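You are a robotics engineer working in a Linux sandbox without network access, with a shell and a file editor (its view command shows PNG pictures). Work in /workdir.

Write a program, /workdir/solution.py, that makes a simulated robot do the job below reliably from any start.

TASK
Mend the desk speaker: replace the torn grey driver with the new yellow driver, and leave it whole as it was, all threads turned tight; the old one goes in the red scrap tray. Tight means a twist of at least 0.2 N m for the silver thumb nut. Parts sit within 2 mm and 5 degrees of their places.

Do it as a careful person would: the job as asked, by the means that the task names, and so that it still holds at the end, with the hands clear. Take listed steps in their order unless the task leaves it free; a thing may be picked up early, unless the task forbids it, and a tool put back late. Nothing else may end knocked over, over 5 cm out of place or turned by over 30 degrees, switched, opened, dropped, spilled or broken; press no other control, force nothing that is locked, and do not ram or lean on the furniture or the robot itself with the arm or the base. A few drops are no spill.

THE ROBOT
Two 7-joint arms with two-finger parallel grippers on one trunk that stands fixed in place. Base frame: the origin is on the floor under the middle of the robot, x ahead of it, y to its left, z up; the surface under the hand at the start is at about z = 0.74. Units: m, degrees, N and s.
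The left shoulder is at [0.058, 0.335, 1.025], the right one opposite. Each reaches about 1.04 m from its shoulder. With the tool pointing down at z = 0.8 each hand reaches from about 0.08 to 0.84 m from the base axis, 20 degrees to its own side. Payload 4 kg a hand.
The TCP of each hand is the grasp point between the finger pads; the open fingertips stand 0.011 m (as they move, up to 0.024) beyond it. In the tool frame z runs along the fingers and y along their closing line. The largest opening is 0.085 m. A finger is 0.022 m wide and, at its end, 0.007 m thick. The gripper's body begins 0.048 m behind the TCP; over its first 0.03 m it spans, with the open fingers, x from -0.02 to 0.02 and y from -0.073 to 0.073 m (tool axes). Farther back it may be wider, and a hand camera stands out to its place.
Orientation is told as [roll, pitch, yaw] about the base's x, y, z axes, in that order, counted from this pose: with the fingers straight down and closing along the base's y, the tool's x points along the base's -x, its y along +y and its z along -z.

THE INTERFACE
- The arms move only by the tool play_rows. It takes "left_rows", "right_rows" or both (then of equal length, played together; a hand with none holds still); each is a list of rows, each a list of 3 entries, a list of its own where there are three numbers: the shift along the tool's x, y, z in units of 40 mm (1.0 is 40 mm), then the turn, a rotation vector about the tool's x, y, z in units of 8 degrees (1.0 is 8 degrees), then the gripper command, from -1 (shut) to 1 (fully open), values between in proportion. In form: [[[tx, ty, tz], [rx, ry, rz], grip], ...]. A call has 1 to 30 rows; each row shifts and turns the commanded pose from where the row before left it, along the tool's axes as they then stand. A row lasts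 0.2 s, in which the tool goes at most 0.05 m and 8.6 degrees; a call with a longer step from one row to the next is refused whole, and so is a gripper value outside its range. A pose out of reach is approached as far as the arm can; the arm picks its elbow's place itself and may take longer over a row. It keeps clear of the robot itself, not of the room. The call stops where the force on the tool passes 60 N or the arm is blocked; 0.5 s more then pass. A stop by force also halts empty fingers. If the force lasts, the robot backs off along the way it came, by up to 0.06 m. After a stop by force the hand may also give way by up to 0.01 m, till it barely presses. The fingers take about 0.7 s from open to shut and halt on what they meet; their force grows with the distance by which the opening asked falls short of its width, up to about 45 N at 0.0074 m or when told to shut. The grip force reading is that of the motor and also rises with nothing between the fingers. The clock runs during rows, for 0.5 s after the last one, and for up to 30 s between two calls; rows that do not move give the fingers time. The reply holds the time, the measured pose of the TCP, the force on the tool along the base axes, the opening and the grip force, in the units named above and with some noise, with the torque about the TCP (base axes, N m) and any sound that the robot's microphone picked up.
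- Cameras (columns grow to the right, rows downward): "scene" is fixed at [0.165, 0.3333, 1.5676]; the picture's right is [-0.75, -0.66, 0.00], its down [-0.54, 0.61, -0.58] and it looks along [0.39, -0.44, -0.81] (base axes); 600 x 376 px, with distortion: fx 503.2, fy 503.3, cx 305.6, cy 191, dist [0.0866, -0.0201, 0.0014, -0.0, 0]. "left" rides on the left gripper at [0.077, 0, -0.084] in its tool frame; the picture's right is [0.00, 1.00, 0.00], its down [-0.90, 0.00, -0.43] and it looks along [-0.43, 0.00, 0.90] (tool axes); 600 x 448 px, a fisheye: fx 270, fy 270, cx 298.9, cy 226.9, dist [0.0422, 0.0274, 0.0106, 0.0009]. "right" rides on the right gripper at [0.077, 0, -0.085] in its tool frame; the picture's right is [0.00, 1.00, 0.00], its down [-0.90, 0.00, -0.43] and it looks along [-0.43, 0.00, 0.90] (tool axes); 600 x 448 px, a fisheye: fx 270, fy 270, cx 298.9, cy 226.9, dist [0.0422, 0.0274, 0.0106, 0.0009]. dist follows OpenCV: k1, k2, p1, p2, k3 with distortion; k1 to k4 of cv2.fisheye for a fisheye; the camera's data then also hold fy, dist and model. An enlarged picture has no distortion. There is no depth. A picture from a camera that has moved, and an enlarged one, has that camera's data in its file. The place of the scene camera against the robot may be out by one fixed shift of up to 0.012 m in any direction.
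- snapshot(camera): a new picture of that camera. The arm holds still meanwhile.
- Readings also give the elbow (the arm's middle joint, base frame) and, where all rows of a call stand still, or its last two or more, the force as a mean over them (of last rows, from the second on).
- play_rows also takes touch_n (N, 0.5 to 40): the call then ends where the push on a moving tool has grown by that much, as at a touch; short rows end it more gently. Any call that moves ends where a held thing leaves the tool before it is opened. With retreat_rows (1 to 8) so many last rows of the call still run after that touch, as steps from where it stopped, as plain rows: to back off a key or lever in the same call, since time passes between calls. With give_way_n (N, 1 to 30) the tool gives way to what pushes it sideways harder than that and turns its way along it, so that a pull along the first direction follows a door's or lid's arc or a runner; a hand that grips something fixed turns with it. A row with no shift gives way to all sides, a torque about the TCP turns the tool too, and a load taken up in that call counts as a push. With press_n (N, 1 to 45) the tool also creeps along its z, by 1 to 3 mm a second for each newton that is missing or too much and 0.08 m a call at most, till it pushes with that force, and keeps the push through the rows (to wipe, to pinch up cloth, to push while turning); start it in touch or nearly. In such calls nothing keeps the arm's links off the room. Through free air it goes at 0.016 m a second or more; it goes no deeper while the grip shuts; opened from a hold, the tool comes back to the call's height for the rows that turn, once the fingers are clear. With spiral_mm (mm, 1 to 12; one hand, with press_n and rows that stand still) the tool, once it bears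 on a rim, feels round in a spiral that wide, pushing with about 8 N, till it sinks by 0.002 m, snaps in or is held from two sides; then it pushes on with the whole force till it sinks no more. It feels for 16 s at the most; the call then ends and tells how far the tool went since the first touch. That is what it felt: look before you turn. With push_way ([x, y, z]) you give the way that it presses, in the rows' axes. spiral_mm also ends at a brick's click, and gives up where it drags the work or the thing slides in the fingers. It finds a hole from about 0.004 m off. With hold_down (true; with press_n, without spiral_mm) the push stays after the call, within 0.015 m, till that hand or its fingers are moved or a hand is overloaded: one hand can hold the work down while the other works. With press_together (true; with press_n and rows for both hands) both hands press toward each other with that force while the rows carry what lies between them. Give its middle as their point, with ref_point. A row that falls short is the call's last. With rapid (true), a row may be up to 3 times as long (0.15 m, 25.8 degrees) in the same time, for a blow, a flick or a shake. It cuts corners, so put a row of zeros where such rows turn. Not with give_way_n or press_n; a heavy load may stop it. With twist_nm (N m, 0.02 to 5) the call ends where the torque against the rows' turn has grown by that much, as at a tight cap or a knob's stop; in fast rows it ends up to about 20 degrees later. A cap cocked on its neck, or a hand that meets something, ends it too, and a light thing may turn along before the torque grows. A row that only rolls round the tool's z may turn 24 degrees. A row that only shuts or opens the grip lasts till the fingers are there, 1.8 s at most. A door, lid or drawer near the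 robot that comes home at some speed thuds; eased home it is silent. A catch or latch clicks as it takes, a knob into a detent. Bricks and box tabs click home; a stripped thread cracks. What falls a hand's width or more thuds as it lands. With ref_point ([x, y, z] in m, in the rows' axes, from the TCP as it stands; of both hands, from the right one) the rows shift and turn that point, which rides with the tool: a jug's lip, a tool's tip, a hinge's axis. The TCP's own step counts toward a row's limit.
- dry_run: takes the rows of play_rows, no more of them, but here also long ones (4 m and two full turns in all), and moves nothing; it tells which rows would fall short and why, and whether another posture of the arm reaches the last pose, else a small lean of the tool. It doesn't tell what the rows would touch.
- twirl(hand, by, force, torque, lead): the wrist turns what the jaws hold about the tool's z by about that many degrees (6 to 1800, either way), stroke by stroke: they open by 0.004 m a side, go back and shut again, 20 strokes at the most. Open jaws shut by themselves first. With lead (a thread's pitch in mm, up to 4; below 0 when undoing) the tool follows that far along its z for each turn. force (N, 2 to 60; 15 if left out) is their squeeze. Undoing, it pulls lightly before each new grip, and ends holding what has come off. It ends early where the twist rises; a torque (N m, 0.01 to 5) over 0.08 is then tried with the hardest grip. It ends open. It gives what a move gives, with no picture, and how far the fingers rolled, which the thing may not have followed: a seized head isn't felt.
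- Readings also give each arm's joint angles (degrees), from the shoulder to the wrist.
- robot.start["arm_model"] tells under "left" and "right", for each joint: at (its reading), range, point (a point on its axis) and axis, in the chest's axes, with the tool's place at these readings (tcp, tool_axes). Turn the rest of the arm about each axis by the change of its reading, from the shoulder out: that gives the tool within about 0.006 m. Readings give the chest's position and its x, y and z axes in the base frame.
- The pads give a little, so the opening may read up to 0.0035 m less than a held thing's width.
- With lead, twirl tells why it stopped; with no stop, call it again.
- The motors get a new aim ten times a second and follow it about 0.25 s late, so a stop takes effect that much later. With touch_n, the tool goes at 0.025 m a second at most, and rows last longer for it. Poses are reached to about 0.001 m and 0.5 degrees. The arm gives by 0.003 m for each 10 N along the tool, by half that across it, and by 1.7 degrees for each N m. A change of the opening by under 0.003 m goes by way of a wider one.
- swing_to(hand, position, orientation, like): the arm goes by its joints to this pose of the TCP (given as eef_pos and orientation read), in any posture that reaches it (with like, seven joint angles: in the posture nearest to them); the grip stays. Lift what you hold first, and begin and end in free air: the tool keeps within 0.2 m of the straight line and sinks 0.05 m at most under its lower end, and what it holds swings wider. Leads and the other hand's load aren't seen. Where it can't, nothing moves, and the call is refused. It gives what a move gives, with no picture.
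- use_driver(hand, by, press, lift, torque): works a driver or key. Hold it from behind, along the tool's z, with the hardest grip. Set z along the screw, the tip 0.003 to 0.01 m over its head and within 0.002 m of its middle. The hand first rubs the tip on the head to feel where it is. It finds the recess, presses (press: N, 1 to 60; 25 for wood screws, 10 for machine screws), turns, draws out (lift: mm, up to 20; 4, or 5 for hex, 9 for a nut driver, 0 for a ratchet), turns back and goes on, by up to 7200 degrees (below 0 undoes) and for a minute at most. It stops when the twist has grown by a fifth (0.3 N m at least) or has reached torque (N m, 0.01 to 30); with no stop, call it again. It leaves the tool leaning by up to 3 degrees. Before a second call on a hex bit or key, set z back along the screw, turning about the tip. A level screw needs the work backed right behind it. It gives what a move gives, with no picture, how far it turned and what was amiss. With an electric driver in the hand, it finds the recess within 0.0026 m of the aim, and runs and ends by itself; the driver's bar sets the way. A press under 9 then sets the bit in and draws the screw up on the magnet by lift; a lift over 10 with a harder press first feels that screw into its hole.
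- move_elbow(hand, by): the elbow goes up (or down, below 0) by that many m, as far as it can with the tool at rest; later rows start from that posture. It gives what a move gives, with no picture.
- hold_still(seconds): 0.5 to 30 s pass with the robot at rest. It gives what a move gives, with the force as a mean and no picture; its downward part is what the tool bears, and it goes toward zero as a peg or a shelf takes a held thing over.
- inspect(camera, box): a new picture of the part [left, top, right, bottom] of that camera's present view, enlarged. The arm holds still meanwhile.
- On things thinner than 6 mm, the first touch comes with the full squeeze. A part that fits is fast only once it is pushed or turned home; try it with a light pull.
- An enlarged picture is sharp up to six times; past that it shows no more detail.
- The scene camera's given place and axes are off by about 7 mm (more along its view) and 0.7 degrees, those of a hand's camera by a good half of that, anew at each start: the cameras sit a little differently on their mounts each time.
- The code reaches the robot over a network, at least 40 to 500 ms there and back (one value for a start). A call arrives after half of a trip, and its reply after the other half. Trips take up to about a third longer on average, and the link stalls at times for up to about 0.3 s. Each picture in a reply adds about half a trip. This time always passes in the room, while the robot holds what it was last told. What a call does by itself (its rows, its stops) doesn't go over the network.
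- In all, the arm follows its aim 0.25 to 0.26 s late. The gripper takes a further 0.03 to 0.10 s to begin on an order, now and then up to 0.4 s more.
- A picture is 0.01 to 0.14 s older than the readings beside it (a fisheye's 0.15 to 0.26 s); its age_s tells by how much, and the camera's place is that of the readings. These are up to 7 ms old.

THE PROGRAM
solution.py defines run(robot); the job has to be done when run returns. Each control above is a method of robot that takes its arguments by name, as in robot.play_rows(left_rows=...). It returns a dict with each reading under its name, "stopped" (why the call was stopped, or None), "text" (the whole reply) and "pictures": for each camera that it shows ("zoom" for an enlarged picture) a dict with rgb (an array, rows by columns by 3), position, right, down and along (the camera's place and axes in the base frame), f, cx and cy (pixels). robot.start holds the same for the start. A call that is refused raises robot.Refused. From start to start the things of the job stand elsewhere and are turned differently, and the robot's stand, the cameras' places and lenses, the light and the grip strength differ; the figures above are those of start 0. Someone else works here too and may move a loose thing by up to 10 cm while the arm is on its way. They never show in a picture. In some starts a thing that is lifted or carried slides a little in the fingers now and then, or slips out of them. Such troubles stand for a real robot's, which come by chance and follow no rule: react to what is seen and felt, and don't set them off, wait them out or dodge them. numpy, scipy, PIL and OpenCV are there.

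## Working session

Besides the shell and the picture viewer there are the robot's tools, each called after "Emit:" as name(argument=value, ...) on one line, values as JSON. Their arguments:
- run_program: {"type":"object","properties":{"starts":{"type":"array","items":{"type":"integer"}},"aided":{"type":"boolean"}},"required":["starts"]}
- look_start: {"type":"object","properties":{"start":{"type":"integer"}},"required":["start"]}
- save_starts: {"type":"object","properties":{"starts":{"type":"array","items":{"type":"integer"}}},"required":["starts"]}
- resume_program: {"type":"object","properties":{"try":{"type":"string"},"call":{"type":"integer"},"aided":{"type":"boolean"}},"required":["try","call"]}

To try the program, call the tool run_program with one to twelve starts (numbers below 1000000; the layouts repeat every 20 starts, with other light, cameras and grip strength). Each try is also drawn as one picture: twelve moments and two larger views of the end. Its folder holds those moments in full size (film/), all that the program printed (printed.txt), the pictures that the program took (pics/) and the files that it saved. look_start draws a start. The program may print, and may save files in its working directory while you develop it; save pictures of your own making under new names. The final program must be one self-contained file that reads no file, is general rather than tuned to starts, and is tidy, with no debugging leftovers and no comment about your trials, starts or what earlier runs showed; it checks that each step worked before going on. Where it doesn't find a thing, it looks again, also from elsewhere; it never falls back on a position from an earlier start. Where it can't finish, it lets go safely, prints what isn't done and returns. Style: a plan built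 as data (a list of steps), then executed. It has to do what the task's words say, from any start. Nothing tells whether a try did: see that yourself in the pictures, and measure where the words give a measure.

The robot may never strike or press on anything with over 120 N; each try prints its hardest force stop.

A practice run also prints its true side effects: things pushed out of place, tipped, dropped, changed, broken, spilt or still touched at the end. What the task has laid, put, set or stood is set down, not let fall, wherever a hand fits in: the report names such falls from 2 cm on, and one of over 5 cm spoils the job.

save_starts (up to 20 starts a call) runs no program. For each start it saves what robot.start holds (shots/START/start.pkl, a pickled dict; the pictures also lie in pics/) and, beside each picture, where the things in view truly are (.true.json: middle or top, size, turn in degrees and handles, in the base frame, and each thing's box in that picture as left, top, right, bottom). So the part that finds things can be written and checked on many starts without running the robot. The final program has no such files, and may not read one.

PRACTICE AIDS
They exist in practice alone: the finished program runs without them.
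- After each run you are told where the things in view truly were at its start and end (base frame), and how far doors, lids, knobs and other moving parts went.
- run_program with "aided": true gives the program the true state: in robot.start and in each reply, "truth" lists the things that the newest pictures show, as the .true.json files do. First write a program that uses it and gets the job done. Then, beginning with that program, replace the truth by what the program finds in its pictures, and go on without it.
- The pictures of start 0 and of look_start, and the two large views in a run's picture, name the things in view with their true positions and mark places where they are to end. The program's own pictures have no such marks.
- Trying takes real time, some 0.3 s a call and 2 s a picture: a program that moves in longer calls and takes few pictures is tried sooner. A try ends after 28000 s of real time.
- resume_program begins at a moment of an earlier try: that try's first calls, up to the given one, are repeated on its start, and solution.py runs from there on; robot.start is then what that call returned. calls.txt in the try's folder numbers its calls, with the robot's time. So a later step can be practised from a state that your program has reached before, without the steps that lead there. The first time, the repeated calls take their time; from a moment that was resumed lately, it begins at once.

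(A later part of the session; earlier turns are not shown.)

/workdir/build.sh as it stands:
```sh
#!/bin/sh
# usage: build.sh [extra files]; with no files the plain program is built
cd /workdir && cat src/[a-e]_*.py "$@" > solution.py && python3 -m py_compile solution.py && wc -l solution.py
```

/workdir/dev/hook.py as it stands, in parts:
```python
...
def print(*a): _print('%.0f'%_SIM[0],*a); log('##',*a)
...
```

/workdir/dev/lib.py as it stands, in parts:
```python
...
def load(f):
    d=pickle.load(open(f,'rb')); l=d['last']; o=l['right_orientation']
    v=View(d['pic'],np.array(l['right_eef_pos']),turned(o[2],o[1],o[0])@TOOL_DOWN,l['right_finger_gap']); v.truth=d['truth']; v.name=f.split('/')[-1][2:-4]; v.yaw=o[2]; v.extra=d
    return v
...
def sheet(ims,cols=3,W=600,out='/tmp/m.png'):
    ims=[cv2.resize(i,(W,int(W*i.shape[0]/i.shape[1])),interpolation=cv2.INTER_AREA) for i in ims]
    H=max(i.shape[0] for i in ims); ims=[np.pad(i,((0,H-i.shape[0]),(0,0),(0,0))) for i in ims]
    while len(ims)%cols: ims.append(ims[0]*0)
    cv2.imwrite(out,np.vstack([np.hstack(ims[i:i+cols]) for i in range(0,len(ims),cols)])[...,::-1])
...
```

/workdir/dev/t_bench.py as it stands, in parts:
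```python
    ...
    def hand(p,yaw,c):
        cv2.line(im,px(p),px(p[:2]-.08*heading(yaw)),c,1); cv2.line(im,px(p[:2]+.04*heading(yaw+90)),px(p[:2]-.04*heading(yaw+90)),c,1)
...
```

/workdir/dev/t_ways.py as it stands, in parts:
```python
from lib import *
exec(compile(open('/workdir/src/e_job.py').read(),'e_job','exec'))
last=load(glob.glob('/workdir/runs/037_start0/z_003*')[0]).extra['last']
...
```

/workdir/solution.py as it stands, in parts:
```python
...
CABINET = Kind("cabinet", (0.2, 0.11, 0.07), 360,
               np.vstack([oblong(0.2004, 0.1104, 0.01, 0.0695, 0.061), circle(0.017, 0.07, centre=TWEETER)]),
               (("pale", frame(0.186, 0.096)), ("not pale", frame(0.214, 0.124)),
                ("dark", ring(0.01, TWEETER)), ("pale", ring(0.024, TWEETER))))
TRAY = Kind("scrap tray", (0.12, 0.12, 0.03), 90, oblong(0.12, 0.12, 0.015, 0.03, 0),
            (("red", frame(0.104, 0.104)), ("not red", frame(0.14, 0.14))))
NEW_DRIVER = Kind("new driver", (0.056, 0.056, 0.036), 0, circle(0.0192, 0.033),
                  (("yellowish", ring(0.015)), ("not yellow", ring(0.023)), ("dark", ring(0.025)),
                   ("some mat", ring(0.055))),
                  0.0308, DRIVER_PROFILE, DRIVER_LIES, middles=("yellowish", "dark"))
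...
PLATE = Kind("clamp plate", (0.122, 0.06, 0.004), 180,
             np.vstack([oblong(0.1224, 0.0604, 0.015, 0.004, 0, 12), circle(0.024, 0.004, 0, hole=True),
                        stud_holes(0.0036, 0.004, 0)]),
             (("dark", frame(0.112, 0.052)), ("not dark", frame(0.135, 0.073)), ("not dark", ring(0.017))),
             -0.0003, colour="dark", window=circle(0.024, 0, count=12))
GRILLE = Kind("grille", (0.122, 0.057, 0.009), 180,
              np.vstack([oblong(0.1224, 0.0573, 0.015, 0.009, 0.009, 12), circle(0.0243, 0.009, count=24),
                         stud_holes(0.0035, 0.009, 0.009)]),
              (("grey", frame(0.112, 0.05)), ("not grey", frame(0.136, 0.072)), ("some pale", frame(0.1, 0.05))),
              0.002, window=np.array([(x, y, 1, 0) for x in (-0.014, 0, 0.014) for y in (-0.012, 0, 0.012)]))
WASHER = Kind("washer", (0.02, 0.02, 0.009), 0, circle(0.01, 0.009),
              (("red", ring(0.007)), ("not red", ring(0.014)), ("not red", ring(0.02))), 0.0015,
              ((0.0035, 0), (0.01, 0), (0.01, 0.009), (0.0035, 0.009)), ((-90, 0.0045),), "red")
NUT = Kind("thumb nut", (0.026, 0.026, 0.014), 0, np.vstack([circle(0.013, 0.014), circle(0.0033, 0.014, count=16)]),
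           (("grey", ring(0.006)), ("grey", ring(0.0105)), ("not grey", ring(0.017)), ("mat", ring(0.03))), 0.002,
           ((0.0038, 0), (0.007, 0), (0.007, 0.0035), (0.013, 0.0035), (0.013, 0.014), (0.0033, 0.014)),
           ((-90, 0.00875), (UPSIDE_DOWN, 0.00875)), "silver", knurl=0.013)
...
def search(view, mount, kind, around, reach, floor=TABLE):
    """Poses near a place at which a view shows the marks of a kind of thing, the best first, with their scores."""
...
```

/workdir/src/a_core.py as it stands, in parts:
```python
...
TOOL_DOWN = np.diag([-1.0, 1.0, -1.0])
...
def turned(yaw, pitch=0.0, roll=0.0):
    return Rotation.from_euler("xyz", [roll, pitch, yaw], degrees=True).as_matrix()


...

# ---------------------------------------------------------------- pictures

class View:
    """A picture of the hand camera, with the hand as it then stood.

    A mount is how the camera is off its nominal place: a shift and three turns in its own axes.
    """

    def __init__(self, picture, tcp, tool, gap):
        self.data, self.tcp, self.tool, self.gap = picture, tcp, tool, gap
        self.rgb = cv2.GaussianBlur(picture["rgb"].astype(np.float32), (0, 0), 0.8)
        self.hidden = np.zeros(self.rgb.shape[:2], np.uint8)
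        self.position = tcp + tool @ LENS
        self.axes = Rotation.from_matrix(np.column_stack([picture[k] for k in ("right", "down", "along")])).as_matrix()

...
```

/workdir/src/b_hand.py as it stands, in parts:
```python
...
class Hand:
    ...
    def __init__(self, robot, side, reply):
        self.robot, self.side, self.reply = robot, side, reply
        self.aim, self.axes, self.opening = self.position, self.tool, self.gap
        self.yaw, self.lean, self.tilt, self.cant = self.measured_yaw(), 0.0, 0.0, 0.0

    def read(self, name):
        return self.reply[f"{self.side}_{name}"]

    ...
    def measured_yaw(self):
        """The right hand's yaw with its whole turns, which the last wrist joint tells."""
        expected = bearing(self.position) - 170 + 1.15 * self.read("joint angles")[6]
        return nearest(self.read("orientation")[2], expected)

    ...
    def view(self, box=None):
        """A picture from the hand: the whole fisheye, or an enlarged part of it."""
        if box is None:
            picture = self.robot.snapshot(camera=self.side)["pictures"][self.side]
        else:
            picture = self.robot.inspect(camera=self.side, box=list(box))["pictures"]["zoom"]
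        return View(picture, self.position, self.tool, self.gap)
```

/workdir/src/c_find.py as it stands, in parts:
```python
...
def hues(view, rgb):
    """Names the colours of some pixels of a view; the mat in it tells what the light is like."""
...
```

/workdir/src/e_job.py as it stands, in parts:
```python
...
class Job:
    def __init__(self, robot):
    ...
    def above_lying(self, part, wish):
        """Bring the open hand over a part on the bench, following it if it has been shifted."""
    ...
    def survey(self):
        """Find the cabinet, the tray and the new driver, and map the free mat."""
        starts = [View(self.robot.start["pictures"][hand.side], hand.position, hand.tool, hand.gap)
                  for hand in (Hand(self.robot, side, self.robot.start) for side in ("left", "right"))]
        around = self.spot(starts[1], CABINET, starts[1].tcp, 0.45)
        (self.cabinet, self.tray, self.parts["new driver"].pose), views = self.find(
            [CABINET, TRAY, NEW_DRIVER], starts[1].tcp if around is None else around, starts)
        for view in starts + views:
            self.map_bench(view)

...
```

```bash
cd /workdir; cat dev/lib.py | head -60; ls dev | tr '\n' ' '; ls shots | wc -l; ls -d runs/05[3-8]* | wc -l; ls runs/059_start300/z_* | xargs -n1 basename | head -60 | tr '\n' ' '
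```

```text
import sys,os,json,glob,pickle,time
for f in sorted(glob.glob('/workdir/src/[a-d]_*.py')): exec(compile(open(f).read(),f,'exec'))
np.set_printoptions(precision=4, suppress=True, linewidth=170)
def load(f):
    d=pickle.load(open(f,'rb')); l=d['last']; o=l['right_orientation']
    v=View(d['pic'],np.array(l['right_eef_pos']),turned(o[2],o[1],o[0])@TOOL_DOWN,l['right_finger_gap']); v.truth=d['truth']; v.name=f.split('/')[-1][2:-4]; v.yaw=o[2]; v.extra=d
    return v
def truth(v,name,near=None):
    c=[t for t in v.truth if name in t['name'] and 'centre' in t]
    if near is not None: c.sort(key=lambda t:np.linalg.norm(np.array(t['centre'][:2])-near[:2]))
    return c[0] if c else None
def draw(v,outline,pose,mount,K=2,im=None):
    if im is None:
        im=cv2.resize(v.data['rgb'],None,fx=K,fy=K,interpolation=cv2.INTER_CUBIC); cv2.putText(im,v.name,(4,24),0,0.9,(0,255,0),2)
    e=find_edges(v,outline,pose,mount,0.001)
    if e:
        uv=v.project(placed(e[0],pose),mount)
        for a,b,n,s in zip(uv,e[1],e[2],e[3]):
            ok=s and abs((a-b)@n)<1.2
            cv2.circle(im,tuple(np.round(((a+.5)*K-.5)*8).astype(int)),12,(0,255,0) if ok else (255,0,255),-1,cv2.LINE_AA,3)
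    return im
def sheet(ims,cols=3,W=600,out='/tmp/m.png'):
    ims=[cv2.resize(i,(W,int(W*i.shape[0]/i.shape[1])),interpolation=cv2.INTER_AREA) for i in ims]
    H=max(i.shape[0] for i in ims); ims=[np.pad(i,((0,H-i.shape[0]),(0,0),(0,0))) for i in ims]
    while len(ims)%cols: ims.append(ims[0]*0)
    cv2.imwrite(out,np.vstack([np.hstack(ims[i:i+cols]) for i in range(0,len(ims),cols)])[...,::-1])
def things(s):
    T={}
    for c in('right','left','scene'):
        for t in json.load(open(f'/workdir/shots/{s}/pics/000_{c}.true.json'))['things']: T.setdefault(t['name'],t)
    return T
def startview(s,side='right'):
    d=pickle.load(open(f'/workdir/shots/{s}/start.pkl','rb')); o=d[side+'_orientation']
    v=View(d['pictures'][side],np.array(d[side+'_eef_pos']),turned(o[2],o[1],o[0])@TOOL_DOWN,d[side+'_finger_gap']); v.name=str(s); v.truth=list(things(s).values()); return v
STARTS=list(range(20))+list(range(100,120))
base.py ds.py ed.py el.sh exp007.py exp010.py exp012.py exp014.py exp016.py exp023.py exp024.py exp026.py exp028.py exp029.py exp034.py exp035.py exp037.py exp038.py exp039.py exp040.py exp041.py exp048.py exp051.py exp054.py few.py fit0.py fit1.py fit2.py flat.py flatset.py hook.py lab.py lib.py mech.py mont.py p051.py p051b.py p052.py p055.py pk.py rec2.py rec3.py rep.py restore.py show.sh smoke.py survey_run.py swivel.py t_bench.py t_bias.py t_cache.py t_col.py t_col2.py t_dims.py t_dims2.py t_drag.py t_elbow.py t_elbow2.py t_fit.py t_flat2.py t_flip.py t_h.py t_hand.py t_inhand.py t_j7.py t_joint.py t_lens.py t_loc.py t_near.py t_nutyaw.py t_rec.py t_search.py t_search2.py t_set.py t_show.py t_sight.py t_silver.py t_stats.py t_stray.py t_stray2.py t_up.py t_wall.py t_way.py t_ways.py t_yel.py t_yel2.py t_z.py topdown.py 40
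36
z_004_vantages.pkl z_006_calibrate.pkl z_008_calibrate.pkl z_010_calibrate.pkl z_012_calibrate.pkl z_014_above_seat.pkl z_017_unscrew.pkl z_093_above_seat.pkl z_096_unscrew.pkl z_172_above_seat.pkl z_177_remove.pkl z_182_above_seat.pkl z_187_remove.pkl z_192_above_seat.pkl z_197_remove.pkl z_201_vantages.pkl z_204_vantages.pkl z_206_vantages.pkl z_208_vantages.pkl z_210_vantages.pkl z_212_vantages.pkl z_214_vantages.pkl z_216_vantages.pkl z_221_above_seat.pkl z_226_remove.pkl z_231_above_seat.pkl z_237_put_in_tray.pkl z_242_scrap.pkl z_244_above_lying.pkl z_247_vantages.pkl z_249_vantages.pkl z_251_vantages.pkl z_253_vantages.pkl z_255_vantages.pkl z_257_vantages.pkl z_259_vantages.pkl z_261_vantages.pkl z_263_hunt_round.pkl z_264_examine.pkl z_265_examine.pkl z_266_examine.pkl z_267_examine.pkl z_269_hunt_round.pkl z_270_examine.pkl z_271_examine.pkl z_272_examine.pkl z_273_examine.pkl z_274_examine.pkl z_275_examine.pkl z_276_examine.pkl z_278_hunt_round.pkl z_279_examine.pkl z_280_examine.pkl z_281_examine.pkl z_282_examine.pkl z_283_examine.pkl z_284_examine.pkl z_285_examine.pkl z_286_examine.pkl z_287_examine.pkl xargs: basename: terminated by signal 13
```

```bash
cd /workdir/dev; cat > t_60.py <<'E'
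from lib import *
R='../runs/059_start300/'
ims=[]
for n in ('004_vantages','017_unscrew','197_remove','201_vantages','244_above_lying','324_above_lying'):
    v=load(R+'z_%s.pkl'%n); c=hues(v,v.rgb); im=v.data['rgb'].copy()
    m=np.zeros_like(im); m[c['grey']]=(120,120,120); m[c['dark']]=(50,50,50); m[c['pale']]=(255,255,255); m[c['mat']]=(0,120,120); m[c['bare']]=(0,0,255); m[c['yellowish']]=(160,160,0); m[c['yellow']]=(255,255,0); m[c['red']]=(255,0,0)
    log=np.log(v.rgb[::4,::4]+3); red,blue=log[...,0]-log[...,1],log[...,2]-log[...,1]; b=(blue-red>0.3)&(blue>0.1)
    print(n,b.mean(),np.median((blue-red)[b]),np.median(v.rgb[::4,::4,0][b]))
    ims+=[im,m]
sheet(ims,4,400,'/tmp/m.png')
E
python3 t_60.py
```

```text
004_vantages 0.4955952380952381 0.5893836 51.012474
017_unscrew 0.606904761904762 0.9481727 48.282604
197_remove 0.4632142857142857 0.5617229 52.35603
201_vantages 0.5159523809523809 0.50739217 59.64329
244_above_lying 0.6714222222222223 0.9491713 38.492035
324_above_lying 0.6018666666666667 0.9800434 48.728138
```

View /tmp/m.png

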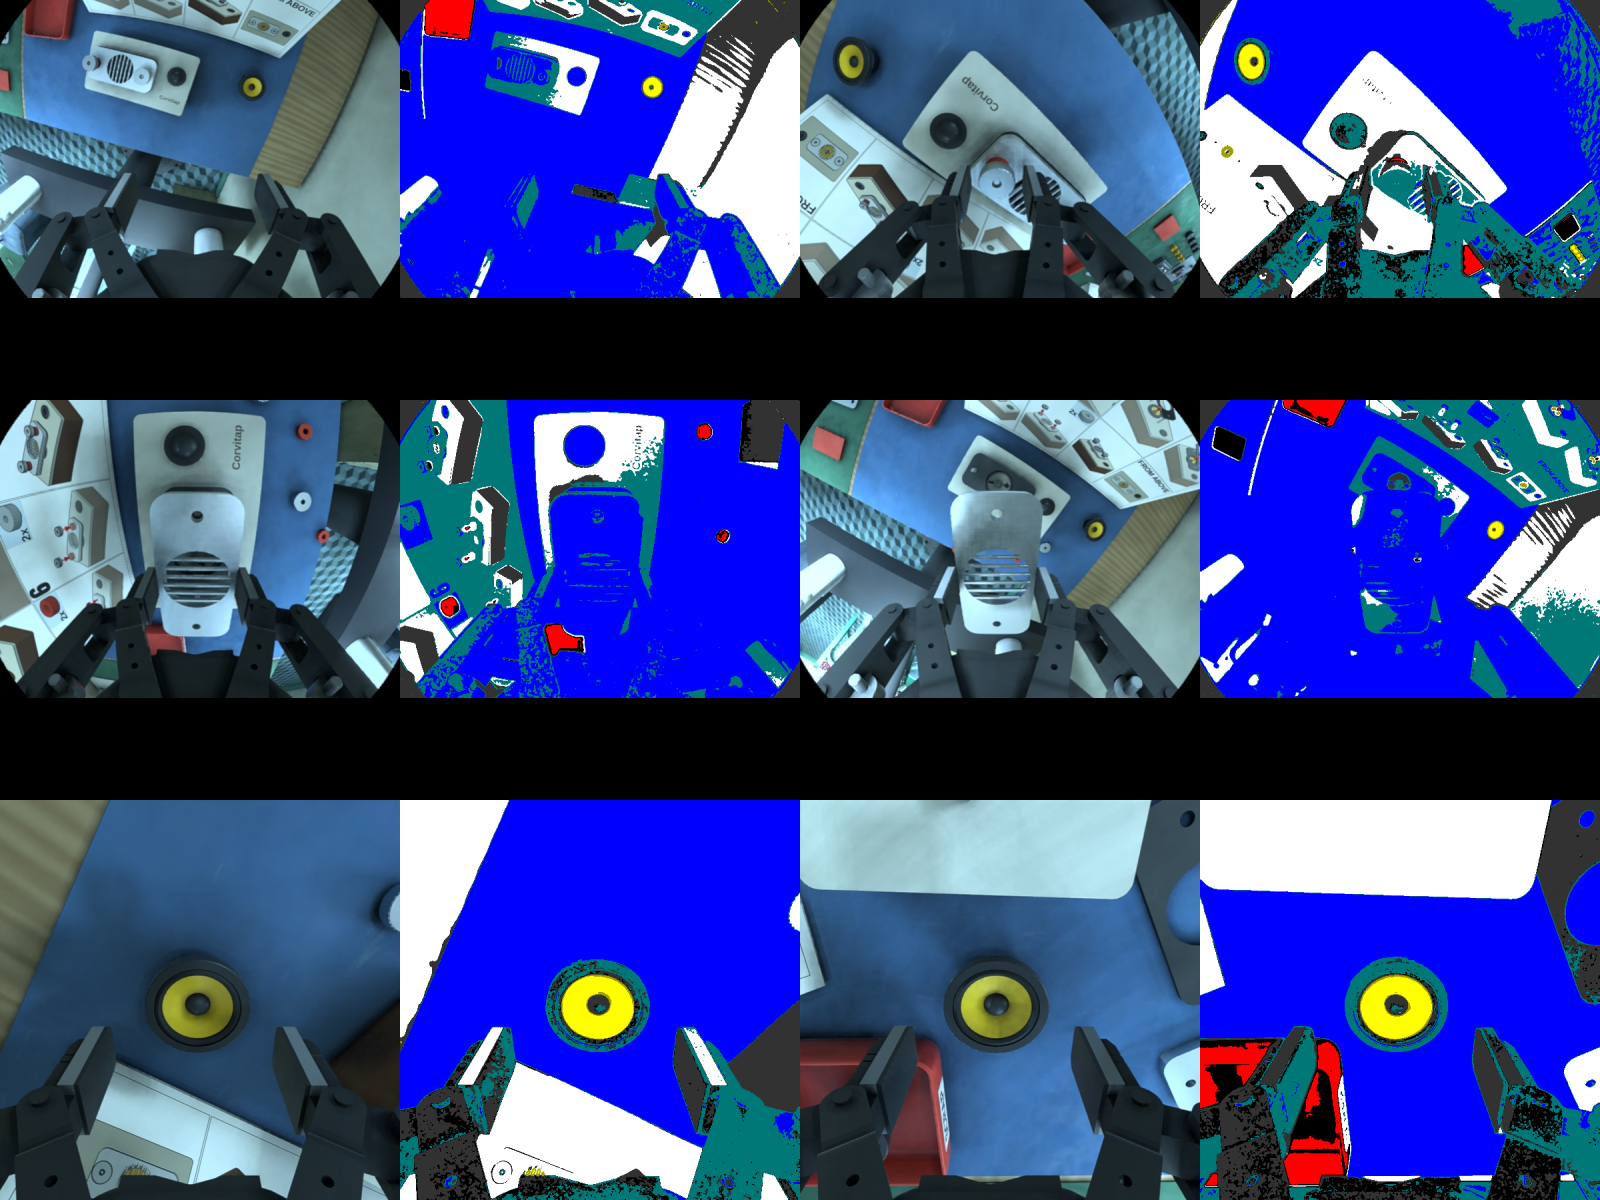

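```bash
cd /workdir/dev; ls ../runs/058_start291/pics | head -5; ls ../runs/058_start300/pics | head -3; cat > t_61.py <<'E'
from lib import *
import re
fs={}
for f in glob.glob('../shots/*/pics/000_right.png'): fs[int(f.split('/')[2])]=f
for d in sorted(glob.glob('../runs/*_start*')):
    p=sorted(glob.glob(d+'/pics/*_right.png'))
    s=int(d.split('start')[-1])
    if p and s not in fs: fs[s]=p[0]
rows=[]
for s,f in sorted(fs.items()):
    im=cv2.imread(f)[...,::-1].astype(np.float32); g=cv2.GaussianBlur(im,(0,0),.8)
    body=g[395:440,255:345].reshape(-1,3); b=np.median(body,0); lb=np.log(b+3)
    log=np.log(g[::4,::4]+3); red,blue=log[...,0]-log[...,1],log[...,2]-log[...,1]; m=(blue-red>0.3)&(blue>0.1)
    top=np.percentile((blue-red)[:80],92)
    rows.append((s,lb[0]-lb[1],lb[2]-lb[1],b[1],np.median((blue-red)[m]) if m.any() else 0,top,f))
rows.sort(key=lambda r:r[2]-r[1])
print(len(rows))
for r in rows[:8]+rows[8:-14:8]+rows[-14:]: print('%4d red %.2f blue %.2f b-r %.2f G %.0f matblue %.2f top %.2f'%(r[0],r[1],r[2],r[2]-r[1],r[3],r[4],r[5]),r[6][-13:])
a=np.array([r[1:6] for r in rows]); print(np.median(a,0),a.std(0),np.corrcoef(a[:,1]-a[:,0],a[:,4])[0,1])
pickle.dump(rows,open('/tmp/rows.pkl','wb'))
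ims=[]
for r in rows[:4]+rows[-4:]:
    im=cv2.imread(r[6])[...,::-1].copy(); cv2.rectangle(im,(255,395),(345,440),(0,255,0),1); cv2.putText(im,str(r[0]),(4,24),0,0.9,(0,255,0),2); ims.append(im)
sheet(ims,4,400)
E
python3 t_61.py
```

```text
000_left.json
000_left.png
000_right.json
000_right.png
000_scene.json
000_left.json
000_left.png
000_right.json
101
 106 red 0.14 blue -0.23 b-r -0.37 G 116 matblue 0.41 top 0.42 000_right.png
 214 red 0.18 blue -0.15 b-r -0.33 G 26 matblue 0.42 top 0.42 000_right.png
 110 red 0.11 blue -0.21 b-r -0.32 G 99 matblue 0.52 top 0.54 000_right.png
 285 red 0.11 blue -0.19 b-r -0.31 G 41 matblue 0.51 top 0.53 000_right.png
   0 red 0.19 blue -0.11 b-r -0.29 G 28 matblue 0.39 top 0.40 000_right.png
 249 red 0.12 blue -0.17 b-r -0.29 G 74 matblue 0.44 top 0.46 000_right.png
 298 red 0.13 blue -0.16 b-r -0.29 G 27 matblue 0.41 top 0.43 000_right.png
 101 red 0.12 blue -0.16 b-r -0.28 G 45 matblue 0.47 top 0.49 000_right.png
   9 red 0.09 blue -0.18 b-r -0.27 G 36 matblue 0.44 top 0.46 000_right.png
 293 red 0.11 blue -0.13 b-r -0.24 G 37 matblue 0.49 top 0.52 000_right.png
 283 red 0.07 blue -0.15 b-r -0.22 G 148 matblue 0.52 top 0.54 000_right.png
  18 red 0.08 blue -0.12 b-r -0.20 G 38 matblue 0.45 top 0.47 000_right.png
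 287 red 0.09 blue -0.08 b-r -0.16 G 49 matblue 0.49 top 0.50 000_right.png
 289 red 0.05 blue -0.10 b-r -0.15 G 157 matblue 0.45 top 0.47 000_right.png
   8 red 0.03 blue -0.09 b-r -0.12 G 33 matblue 0.52 top 0.52 000_right.png
 240 red 0.02 blue -0.08 b-r -0.09 G 51 matblue 0.56 top 0.58 000_right.png
 219 red 0.00 blue -0.07 b-r -0.07 G 32 matblue 0.55 top 0.57 000_right.png
  11 red 0.03 blue -0.03 b-r -0.06 G 38 matblue 0.52 top 0.57 000_right.png
  12 red 0.01 blue -0.01 b-r -0.02 G 33 matblue 0.57 top 0.59 000_right.png
 118 red -0.00 blue -0.01 b-r -0.01 G 38 matblue 0.63 top 0.68 000_right.png
 265 red -0.01 blue -0.02 b-r -0.01 G 24 matblue 0.60 top 0.62 000_right.png
 216 red 0.02 blue 0.01 b-r -0.01 G 48 matblue 0.56 top 0.58 000_right.png
 108 red -0.03 blue -0.03 b-r 0.00 G 37 matblue 0.56 top 0.56 000_right.png
 107 red -0.01 blue -0.01 b-r 0.01 G 49 matblue 0.59 top 0.61 000_right.png
   3 red -0.02 blue -0.01 b-r 0.01 G 31 matblue 0.65 top 0.69 000_right.png
 296 red -0.02 blue -0.01 b-r 0.01 G 36 matblue 0.64 top 0.67 000_right.png
 103 red 0.01 blue 0.04 b-r 0.02 G 47 matblue 0.61 top 0.64 000_right.png
 217 red 0.03 blue 0.06 b-r 0.03 G 50 matblue 0.56 top 0.57 000_right.png
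 213 red -0.02 blue 0.05 b-r 0.07 G 40 matblue 0.62 top 0.64 000_right.png
 291 red -0.03 blue 0.06 b-r 0.10 G 50 matblue 0.63 top 0.67 000_right.png
 116 red -0.10 blue 0.02 b-r 0.12 G 47 matblue 0.66 top 0.68 000_right.png
 300 red -0.28 blue 0.10 b-r 0.38 G 58 matblue 0.62 top 1.01 000_right.png
[ 0.0575 -0.0815 39.8938  0.5174  0.5389] [ 0.0575  0.0645 34.7795  0.0631  0.0818] 0.8219866610673251
```

View /tmp/m.png

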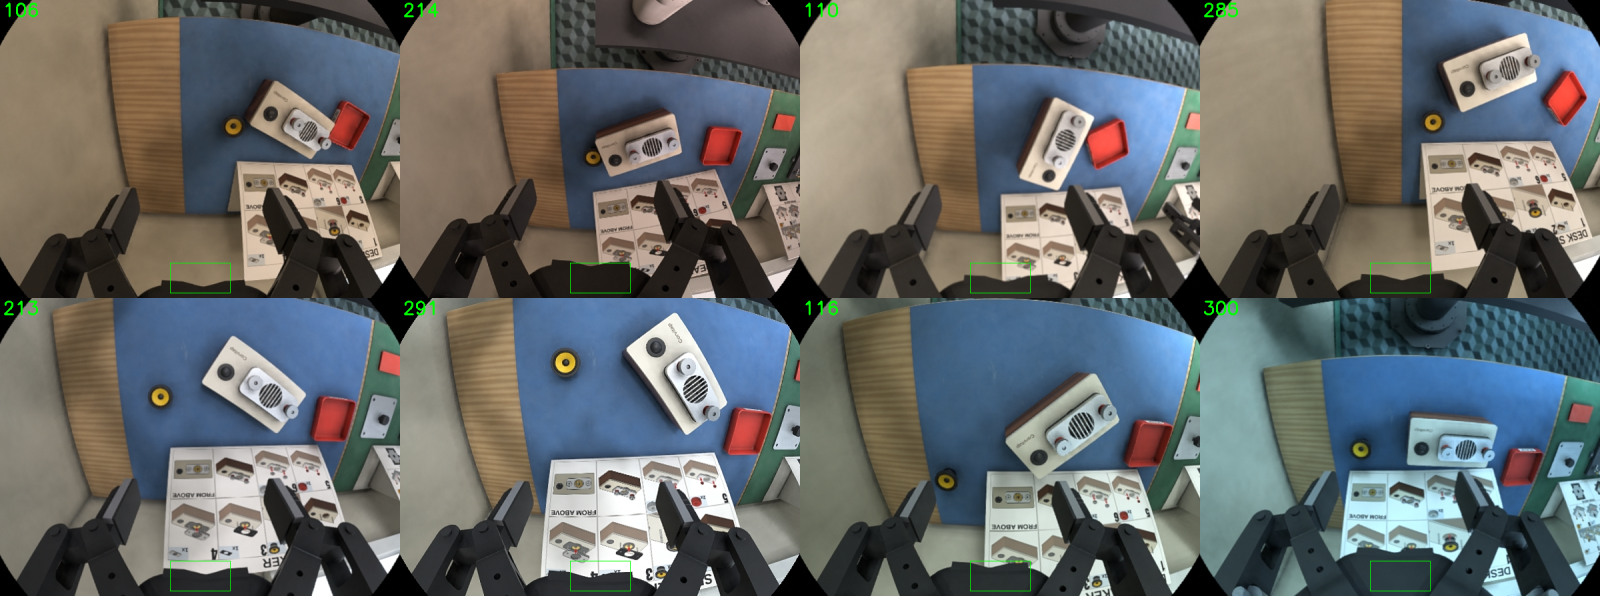

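```bash
cd /workdir/dev; cat > t_62.py <<'E'
from lib import *
rows=pickle.load(open('/tmp/rows.pkl','rb'))
def ref(im):
    foot=im[-50:,130:-130].reshape(-1,3).astype(float); l=foot.sum(1)
    return foot[l<=np.median(l)].mean(0)
T=lambda c: np.log(np.array([c[0]/c[1],c[2]/c[1]]))
out=[]
for r in rows:
  for side in ('right','left'):
    im=cv2.imread(r[6].replace('right',side))[...,::-1].astype(np.float32); g=ref(im)
    sm=cv2.GaussianBlur(im,(0,0),2)[:300:4,60:540:4].reshape(-1,3)+1
    t=np.log(sm[:,2]/sm[:,0]); t0=np.log(g[2]/g[0])
    mat=(t-t0>0.5)&(np.log(sm[:,2]/sm[:,1])-T(g)[1]>0.2)
    pale=(sm.sum(1)>np.percentile(sm.sum(1),90))
    if mat.sum()<200: continue
    out.append((r[0],side=='right',*T(g),*T(np.median(sm[mat],0)),*T(np.median(sm[pale],0)),g[1]))
a=np.array(out); 
for side in (1,0):
    b=a[a[:,1]==side]; n=b[b[:,0]!=300]
    print('side',side,len(b),'ref',np.median(n[:,2:4],0),n[:,2:4].std(0),'G',np.percentile(n[:,8],[0,50,100]))
    print(' mat',np.median(n[:,4:6],0),n[:,4:6].std(0),'after',(n[:,4:6]-n[:,2:4]).std(0),' pale',np.median(n[:,6:8],0),n[:,6:8].std(0),'after',(n[:,6:8]-n[:,2:4]).std(0))
    print(' range ref',n[:,2:4].min(0),n[:,2:4].max(0))
    k=b[b[:,0]==300]; print(' 300',k[:,2:],'mat after',k[:,4:6]-k[:,2:4],'typ',np.median(n[:,4:6]-n[:,2:4],0), 'range',(n[:,4:6]-n[:,2:4]).min(0),(n[:,4:6]-n[:,2:4]).max(0))
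    print(' slope',[np.polyfit(n[:,2+i],n[:,4+i],1)[0] for i in (0,1)],[np.polyfit(n[:,2+i],n[:,6+i],1)[0] for i in (0,1)])
# drift within a run
for d in ('059_start300','056_start261','056_start247','056_start253'):
    v=[T(ref(cv2.imread(f)[...,::-1])) for f in sorted(glob.glob('../runs/%s/pics/*_right.png'%d))[:30]]
    print(d,v[0],np.mean(v,0),np.std(v,0))
E
python3 t_62.py
```

```text
side 1 101 ref [ 0.0587 -0.089 ] [0.0524 0.06  ] G [19.1531 33.4142 68.9223]
 mat [-0.2653  0.257 ] [0.0394 0.0344] after [0.0223 0.0377]  pale [ 0.0512 -0.0565] [0.0464 0.0672] after [0.036  0.0656]
 range ref [-0.1107 -0.2082] [0.2137 0.0573]
 300 [[-0.3148  0.1139 -0.6163  0.4193 -0.2357  0.0775 50.4698]] mat after [[-0.3014  0.3054]] typ [-0.3309  0.3446] range [-0.3865  0.2549] [-0.2784  0.4189]
 slope [np.float64(0.6914865846211279), np.float64(0.4671642131050441)] [np.float64(0.6573188264960169), np.float64(0.5289957267273084)]
side 0 101 ref [ 0.0329 -0.0348] [0.046  0.0506] G [17.8487 37.981  79.9562]
 mat [-0.2868  0.2753] [0.0367 0.0372] after [0.0194 0.0246]  pale [ 0.0382 -0.039 ] [0.0561 0.07  ] after [0.052  0.0695]
 range ref [-0.0675 -0.1634] [0.1612 0.0958]
 300 [[ 0.0123 -0.0615 -0.3225  0.2648  0.0174 -0.0047 50.178 ]] mat after [[-0.3348  0.3263]] typ [-0.3208  0.3174] range [-0.3834  0.2379] [-0.2689  0.3862]
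 slope [np.float64(0.7292043398357025), np.float64(0.6511748299607705)] [np.float64(0.6051172604152661), np.float64(0.5125608511956677)]
059_start300 [-0.3148  0.1139] [-0.3503  0.0908] [0.0165 0.0397]
056_start261 [ 0.0555 -0.0758] [ 0.062  -0.1002] [0.0152 0.0339]
056_start247 [ 0.0602 -0.1051] [ 0.0825 -0.1812] [0.0246 0.0495]
056_start253 [ 0.1166 -0.1816] [ 0.1024 -0.1595] [0.0158 0.0311]
```

```bash
cd /workdir; cat dev/ed.py | head -20; python3 - <<'E'
def sub(path, old, new):
    s=open(path).read(); assert s.count(old)==1,(path,old,s.count(old)); open(path,'w').write(s.replace(old,new))
sub('src/a_core.py','''# ---------------------------------------------------------------- pictures

''','''# ---------------------------------------------------------------- pictures

MILD_CAST = (0, 0, -0.16), (0.12, 0, -0.02)  # the least and most that the gripper shows of each colour, as logs to green


def balance(picture):
    """Gains that make a hand camera's colour cast a mild one, judged by the black gripper at its picture's foot."""
    foot = picture["rgb"][-50:, 130:-130].reshape(-1, 3) + 0.5
    black = foot[foot.sum(1) <= np.median(foot.sum(1))].mean(0)
    cast = np.log(black / black[1])
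    return np.exp(np.clip(cast, *MILD_CAST) - cast)


''')
sub('src/a_core.py','''    def __init__(self, picture, tcp, tool, gap):
        self.data, self.tcp, self.tool, self.gap = picture, tcp, tool, gap
        self.rgb = cv2.GaussianBlur(picture["rgb"].astype(np.float32), (0, 0), 0.8)
''','''    def __init__(self, picture, tcp, tool, gap, gains):
        self.data, self.tcp, self.tool, self.gap = picture, tcp, tool, gap
        self.rgb = cv2.GaussianBlur((picture["rgb"] * gains).astype(np.float32), (0, 0), 0.8)
''')
sub('src/a_core.py','  # the least and most that the gripper shows of each colour, as logs to green',"  # bounds on the logs of the gripper's colours over its green")
sub('src/b_hand.py','''self.measured_yaw(), 0.0, 0.0, 0.0

''','''self.measured_yaw(), 0.0, 0.0, 0.0
        self.gains = balance(reply["pictures"][side])

''')
sub('src/b_hand.py','View(picture, self.position, self.tool, self.gap)','View(picture, self.position, self.tool, self.gap, self.gains)')
sub('src/e_job.py','hand.position, hand.tool, hand.gap)\n','hand.position, hand.tool, hand.gap, hand.gains)\n')
E
grep -n "View(\|Hand(\|data\[\"rgb\"\]" src/*.py; ./build.sh; awk 'length>120' solution.py
cd dev; cat > t_63.py <<'E'
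from lib import *
from multiprocessing import Pool
def load2(f,g):
    d=pickle.load(open(f,'rb')); l=d['last']; o=l['right_orientation']
    v=View(d['pic'],np.array(l['right_eef_pos']),turned(o[2],o[1],o[0])@TOOL_DOWN,l['right_finger_gap'],g); v.truth=d['truth']; v.extra=d; v.name=f.split('/')[-1][2:-4]; return v
def gains(d): return balance({'rgb':cv2.imread(d+'/pics/000_right.png')[...,::-1]})
K={'yellow driver':NEW_DRIVER,'clamp':PLATE,'grille':GRILLE,'rubber washer':WASHER,'silver thumb':NUT}
def one(d):
    g=gains(d); res=[]
    for f in sorted(glob.glob(d+'/z_*above_lying.pkl')):
        sc=[]
        for gg in (np.ones(3),g):
            v=load2(f,gg)
            c=[(np.hypot(*(np.array(t['centre'][:2])-v.tcp[:2])),n,t) for t in v.truth for n in K if n in t['name'] and 'centre' in t]
            dist,n,t=min(c,key=lambda x:x[0])
            if dist>0.02 or t['centre'][2]>0.77 or t['tilt']>3: break
            r=search(v,v.extra['mount'],K[n],v.tcp,0.04); sc.append(round(float(r[0][1]),2) if r else 0)
        if len(sc)==2: res.append('%s %.2f>%.2f'%(n[-6:],*sc))
    return d[8:],np.round(g,2),res
ds=[d for d in sorted(glob.glob('../runs/0[3-5]*_start*')) if glob.glob(d+'/z_*above_lying.pkl') and abs(np.log(gains(d))).max()>0.015]
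seen={}; [seen.__setitem__(d.split('start')[1],d) for d in ds]
with Pool(4) as p:
    for r in p.map(one,list(seen.values())[-14:]+['../runs/059_start300']): print(*r)
ims=[]; g=gains('../runs/059_start300')
for n in ('004_vantages','017_unscrew','197_remove','201_vantages','244_above_lying','324_above_lying'):
    v=load2('../runs/059_start300/z_%s.pkl'%n,g); c=hues(v,v.rgb); im=np.clip(v.rgb,0,255).astype(np.uint8)
    m=np.zeros_like(im); m[c['grey']]=(120,120,120); m[c['dark']]=(50,50,50); m[c['pale']]=(255,255,255); m[c['mat']]=(0,120,120); m[c['bare']]=(0,0,255); m[c['wood']]=(150,90,30); m[c['yellow']]=(255,255,0); m[c['red']]=(255,0,0)
    ims+=[im,m]
    if 'vant' in n: print(n,[(k.name,[round(float(s),2) for _,s in search(v,np.zeros(6),k,v.tcp,0.42)][:1]) for k in (CABINET,TRAY,NEW_DRIVER)])
sheet(ims,4,350,'/tmp/m.png')
E
timeout 300 python3 t_63.py
```

```text
def sub(path, old, new, count=1):
    s=open(path).read()
    assert s.count(old)>=1, ('missing', old[:60])
    assert count!=1 or s.count(old)==1, ('many', old[:60])
    open(path,'w').write(s.replace(old,new))
def between(path, a, b, new):
    s=open(path).read(); i=s.index(a); j=s.index(b,i+len(a)) if b else len(s)
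    open(path,'w').write(s[:i]+new+s[j:])
A,B,C,D,E=['/workdir/src/'+n for n in ('a_core.py','b_hand.py','c_find.py','d_bench.py','e_job.py')]
src/b_hand.py:123:        return View(picture, self.position, self.tool, self.gap, self.gains)
src/e_job.py:66:        self.hand, self.left = Hand(robot, "right", robot.start), Hand(robot, "left", robot.start)
src/e_job.py:649:        starts = [View(self.robot.start["pictures"][hand.side], hand.position, hand.tool, hand.gap, hand.gains)
src/e_job.py:650:                  for hand in (Hand(self.robot, side, self.robot.start) for side in ("left", "right"))]
1777 solution.py
[ WARN:0@0.332] global loadsave.cpp:275 findDecoder imread_('../runs/030_start0/pics/000_right.png'): can't open/read file: check file path/integrity
Traceback (most recent call last):
  File "/workdir/dev/t_63.py", line 20, in <module>
    ds=[d for d in sorted(glob.glob('../runs/0[3-5]*_start*')) if glob.glob(d+'/z_*above_lying.pkl') and abs(np.log(gains(d))).max()>0.015]
                                                                                                                    ~~~~~^^^
  File "/workdir/dev/t_63.py", line 6, in gains
    def gains(d): return balance({'rgb':cv2.imread(d+'/pics/000_right.png')[...,::-1]})
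                                        ~~~~~~~~~~~~~~~~~~~~~~~~~~~~~~~~~~~^^^^^^^^^^
TypeError: 'NoneType' object is not subscriptable
```

View /tmp/m.png

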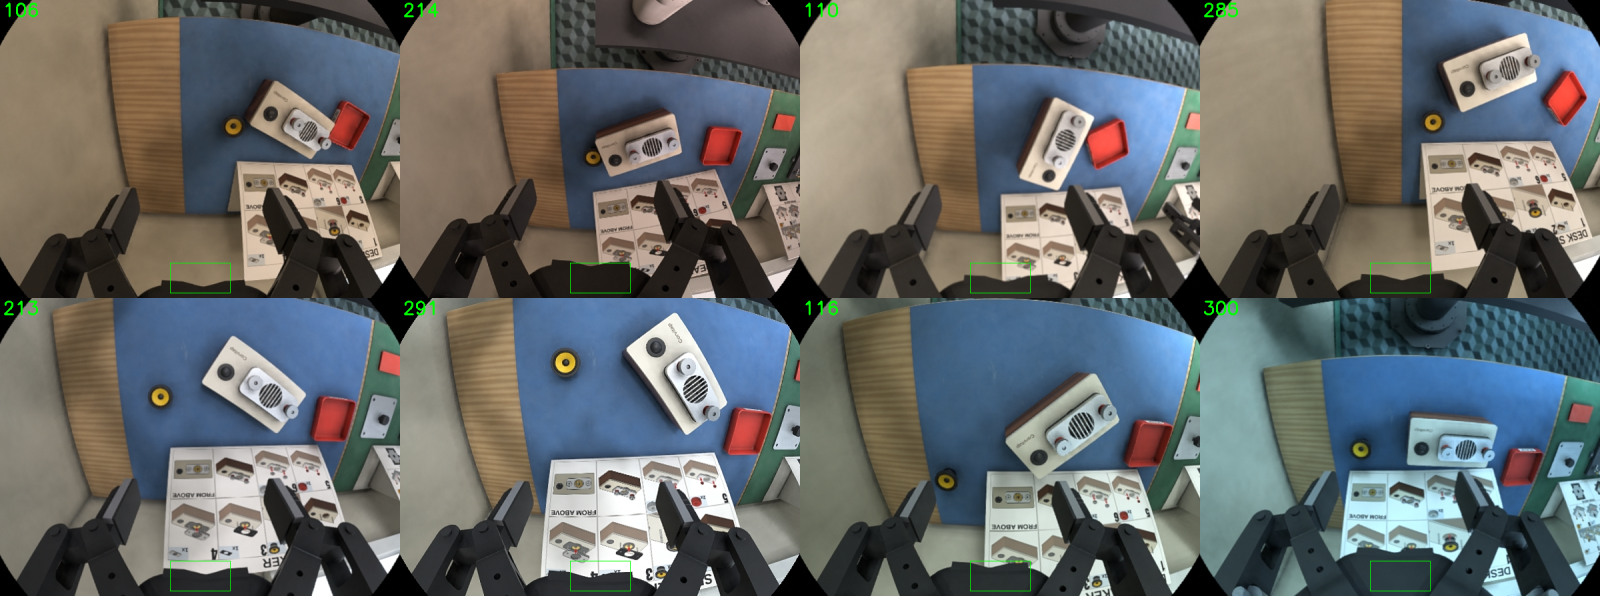

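```bash
cd /workdir/dev; python3 - <<'E'
s=open('t_63.py').read()
s=s.replace("def gains(d): return balance({'rgb':cv2.imread(d+'/pics/000_right.png')[...,::-1]})",
"""FS={r[0]:r[6] for r in pickle.load(open('/tmp/rows.pkl','rb'))}
def gains(d):
    f=FS.get(int(d.split('start')[1])); return balance({'rgb':cv2.imread(f)[...,::-1]}) if f else np.ones(3)""")
open('t_63.py','w').write(s)
E
timeout 400 python3 t_63.py
```

```text
038_start0 [0.91 1.   1.  ] ['grille 1.00>1.00', 'clamp 1.00>1.00']
052_start17 [1.03 1.   1.  ] ['driver 1.00>1.00', 'clamp 1.00>1.00', 'grille 1.00>1.00', 'washer 0.96>1.00', 'washer 1.00>1.00', ' thumb 0.88>0.88', ' thumb 0.83>0.83']
038_start1 [1.   1.   1.03] ['clamp 1.00>1.00']
052_start14 [1.02 1.   1.  ] ['driver 1.00>1.00', 'clamp 1.00>1.00', 'grille 1.00>1.00', 'washer 0.96>0.96', 'washer 0.96>0.96', ' thumb 0.88>0.88', ' thumb 0.88>0.88']
043_start2 [1.02 1.   1.  ] [' thumb 0.96>0.96', ' thumb 0.92>0.92', ' thumb 0.92>0.92', 'washer 1.00>1.00', 'driver 1.00>1.00']
044_start3 [1.02 1.   0.99] ['grille 1.00>1.00', 'grille 1.00>1.00', 'grille 1.00>1.00', 'grille 1.00>1.00']
042_start9 [1.   1.   1.04] [' thumb 0.92>0.92', ' thumb 0.83>0.83', 'washer 0.96>0.96', 'driver 1.00>1.00', ' thumb 0.92>0.92']
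047_start214 [0.92 1.   1.02] ['driver 1.00>1.00', 'clamp 1.00>1.00', 'grille 1.00>1.00', 'washer 1.00>1.00', 'washer 1.00>1.00', ' thumb 0.96>0.96', ' thumb 0.92>0.92']
056_start253 [1.   1.   1.02] ['driver 1.00>1.00', 'driver 1.00>1.00', 'clamp 1.00>1.00', 'grille 1.00>1.00', 'washer 1.00>1.00', 'washer 1.00>1.00', 'washer 0.96>0.96', ' thumb 0.92>0.92', ' thumb 0.96>0.96']
059_start300 [1.37 1.   0.88] ['driver 0.00>1.00', 'driver 0.00>1.00', 'driver 0.00>1.00', 'driver 0.00>1.00', 'driver 0.00>1.00']
059_start300 [1.37 1.   0.88] ['driver 0.00>1.00', 'driver 0.00>1.00', 'driver 0.00>1.00', 'driver 0.00>1.00', 'driver 0.00>1.00']
004_vantages [('cabinet', [1.0]), ('scrap tray', [0.38]), ('new driver', [1.0])]
201_vantages [('cabinet', [0.53]), ('scrap tray', [0.43]), ('new driver', [1.0])]
```

View /tmp/m.png

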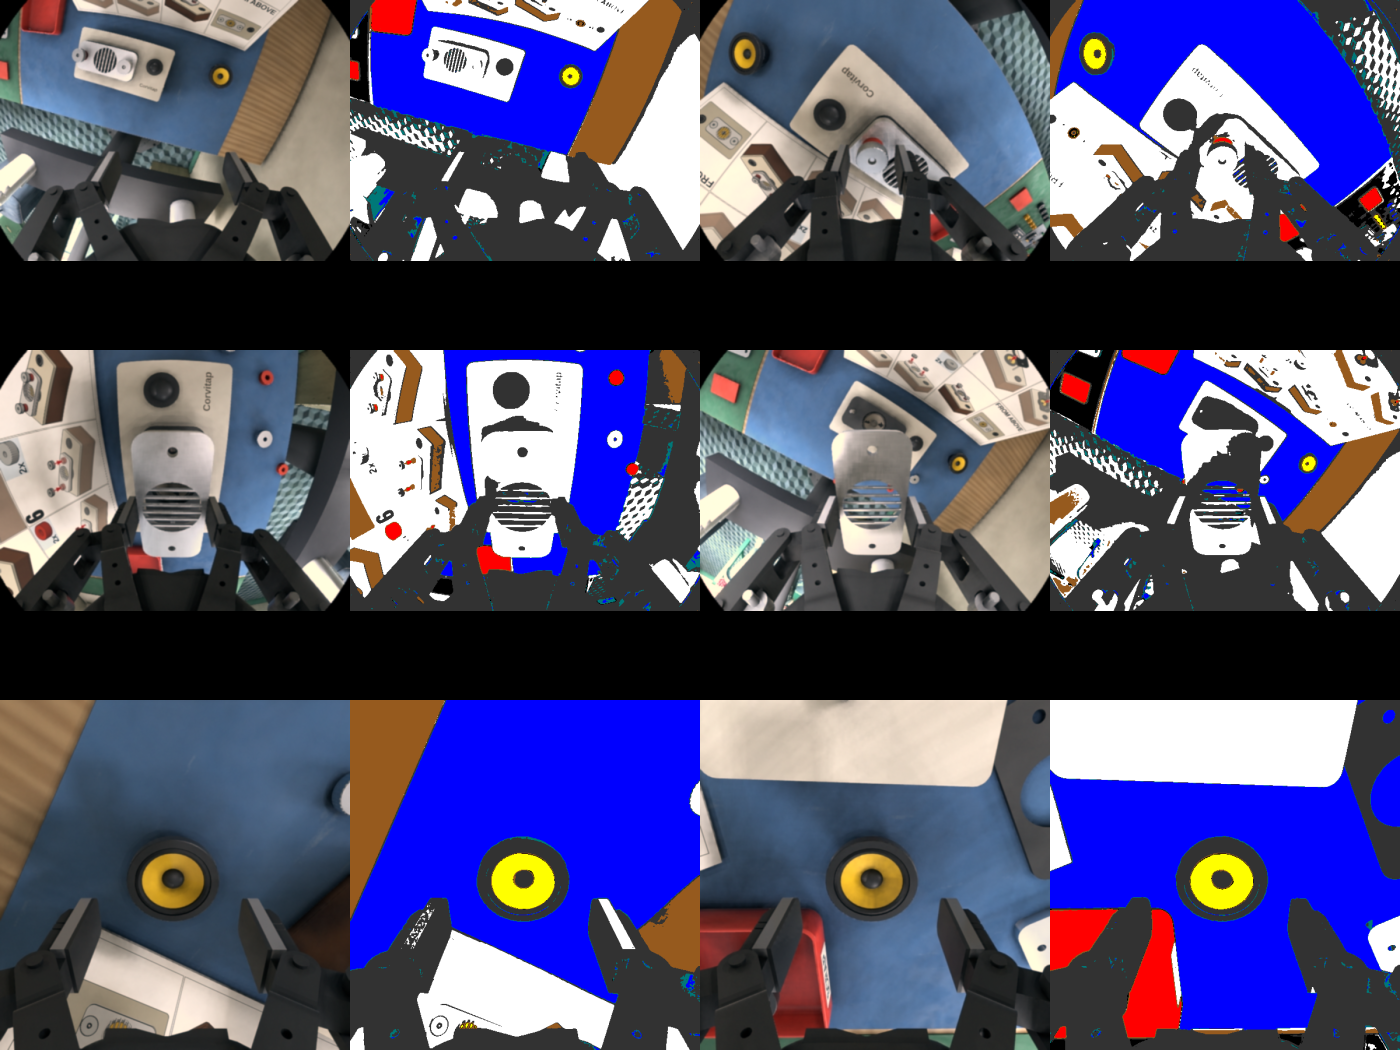

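```bash
cd /workdir; ./build.sh; cp -r src bak/src_060; cp solution.py bak/solution_060.py; diff bak/solution_056.py solution.py; awk 'length>120' solution.py | wc -l
```

```text
1777 solution.py
93a94,104
> MILD_CAST = (0, 0, -0.16), (0.12, 0, -0.02)  # bounds on the logs of the gripper's colours over its green
> 
> 
> def balance(picture):
>     """Gains that make a hand camera's colour cast a mild one, judged by the black gripper at its picture's foot."""
>     foot = picture["rgb"][-50:, 130:-130].reshape(-1, 3) + 0.5
>     black = foot[foot.sum(1) <= np.median(foot.sum(1))].mean(0)
>     cast = np.log(black / black[1])
>     return np.exp(np.clip(cast, *MILD_CAST) - cast)
> 
> 
100c111
<     def __init__(self, picture, tcp, tool, gap):
---
>     def __init__(self, picture, tcp, tool, gap, gains):
102c113
<         self.rgb = cv2.GaussianBlur(picture["rgb"].astype(np.float32), (0, 0), 0.8)
---
>         self.rgb = cv2.GaussianBlur((picture["rgb"] * gains).astype(np.float32), (0, 0), 0.8)
251a263
>         self.gains = balance(reply["pictures"][side])
351c363
<         return View(picture, self.position, self.tool, self.gap)
---
>         return View(picture, self.position, self.tool, self.gap, self.gains)
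1513c1525
<         starts = [View(self.robot.start["pictures"][hand.side], hand.position, hand.tool, hand.gap)
---
>         starts = [View(self.robot.start["pictures"][hand.side], hand.position, hand.tool, hand.gap, hand.gains)
0
```

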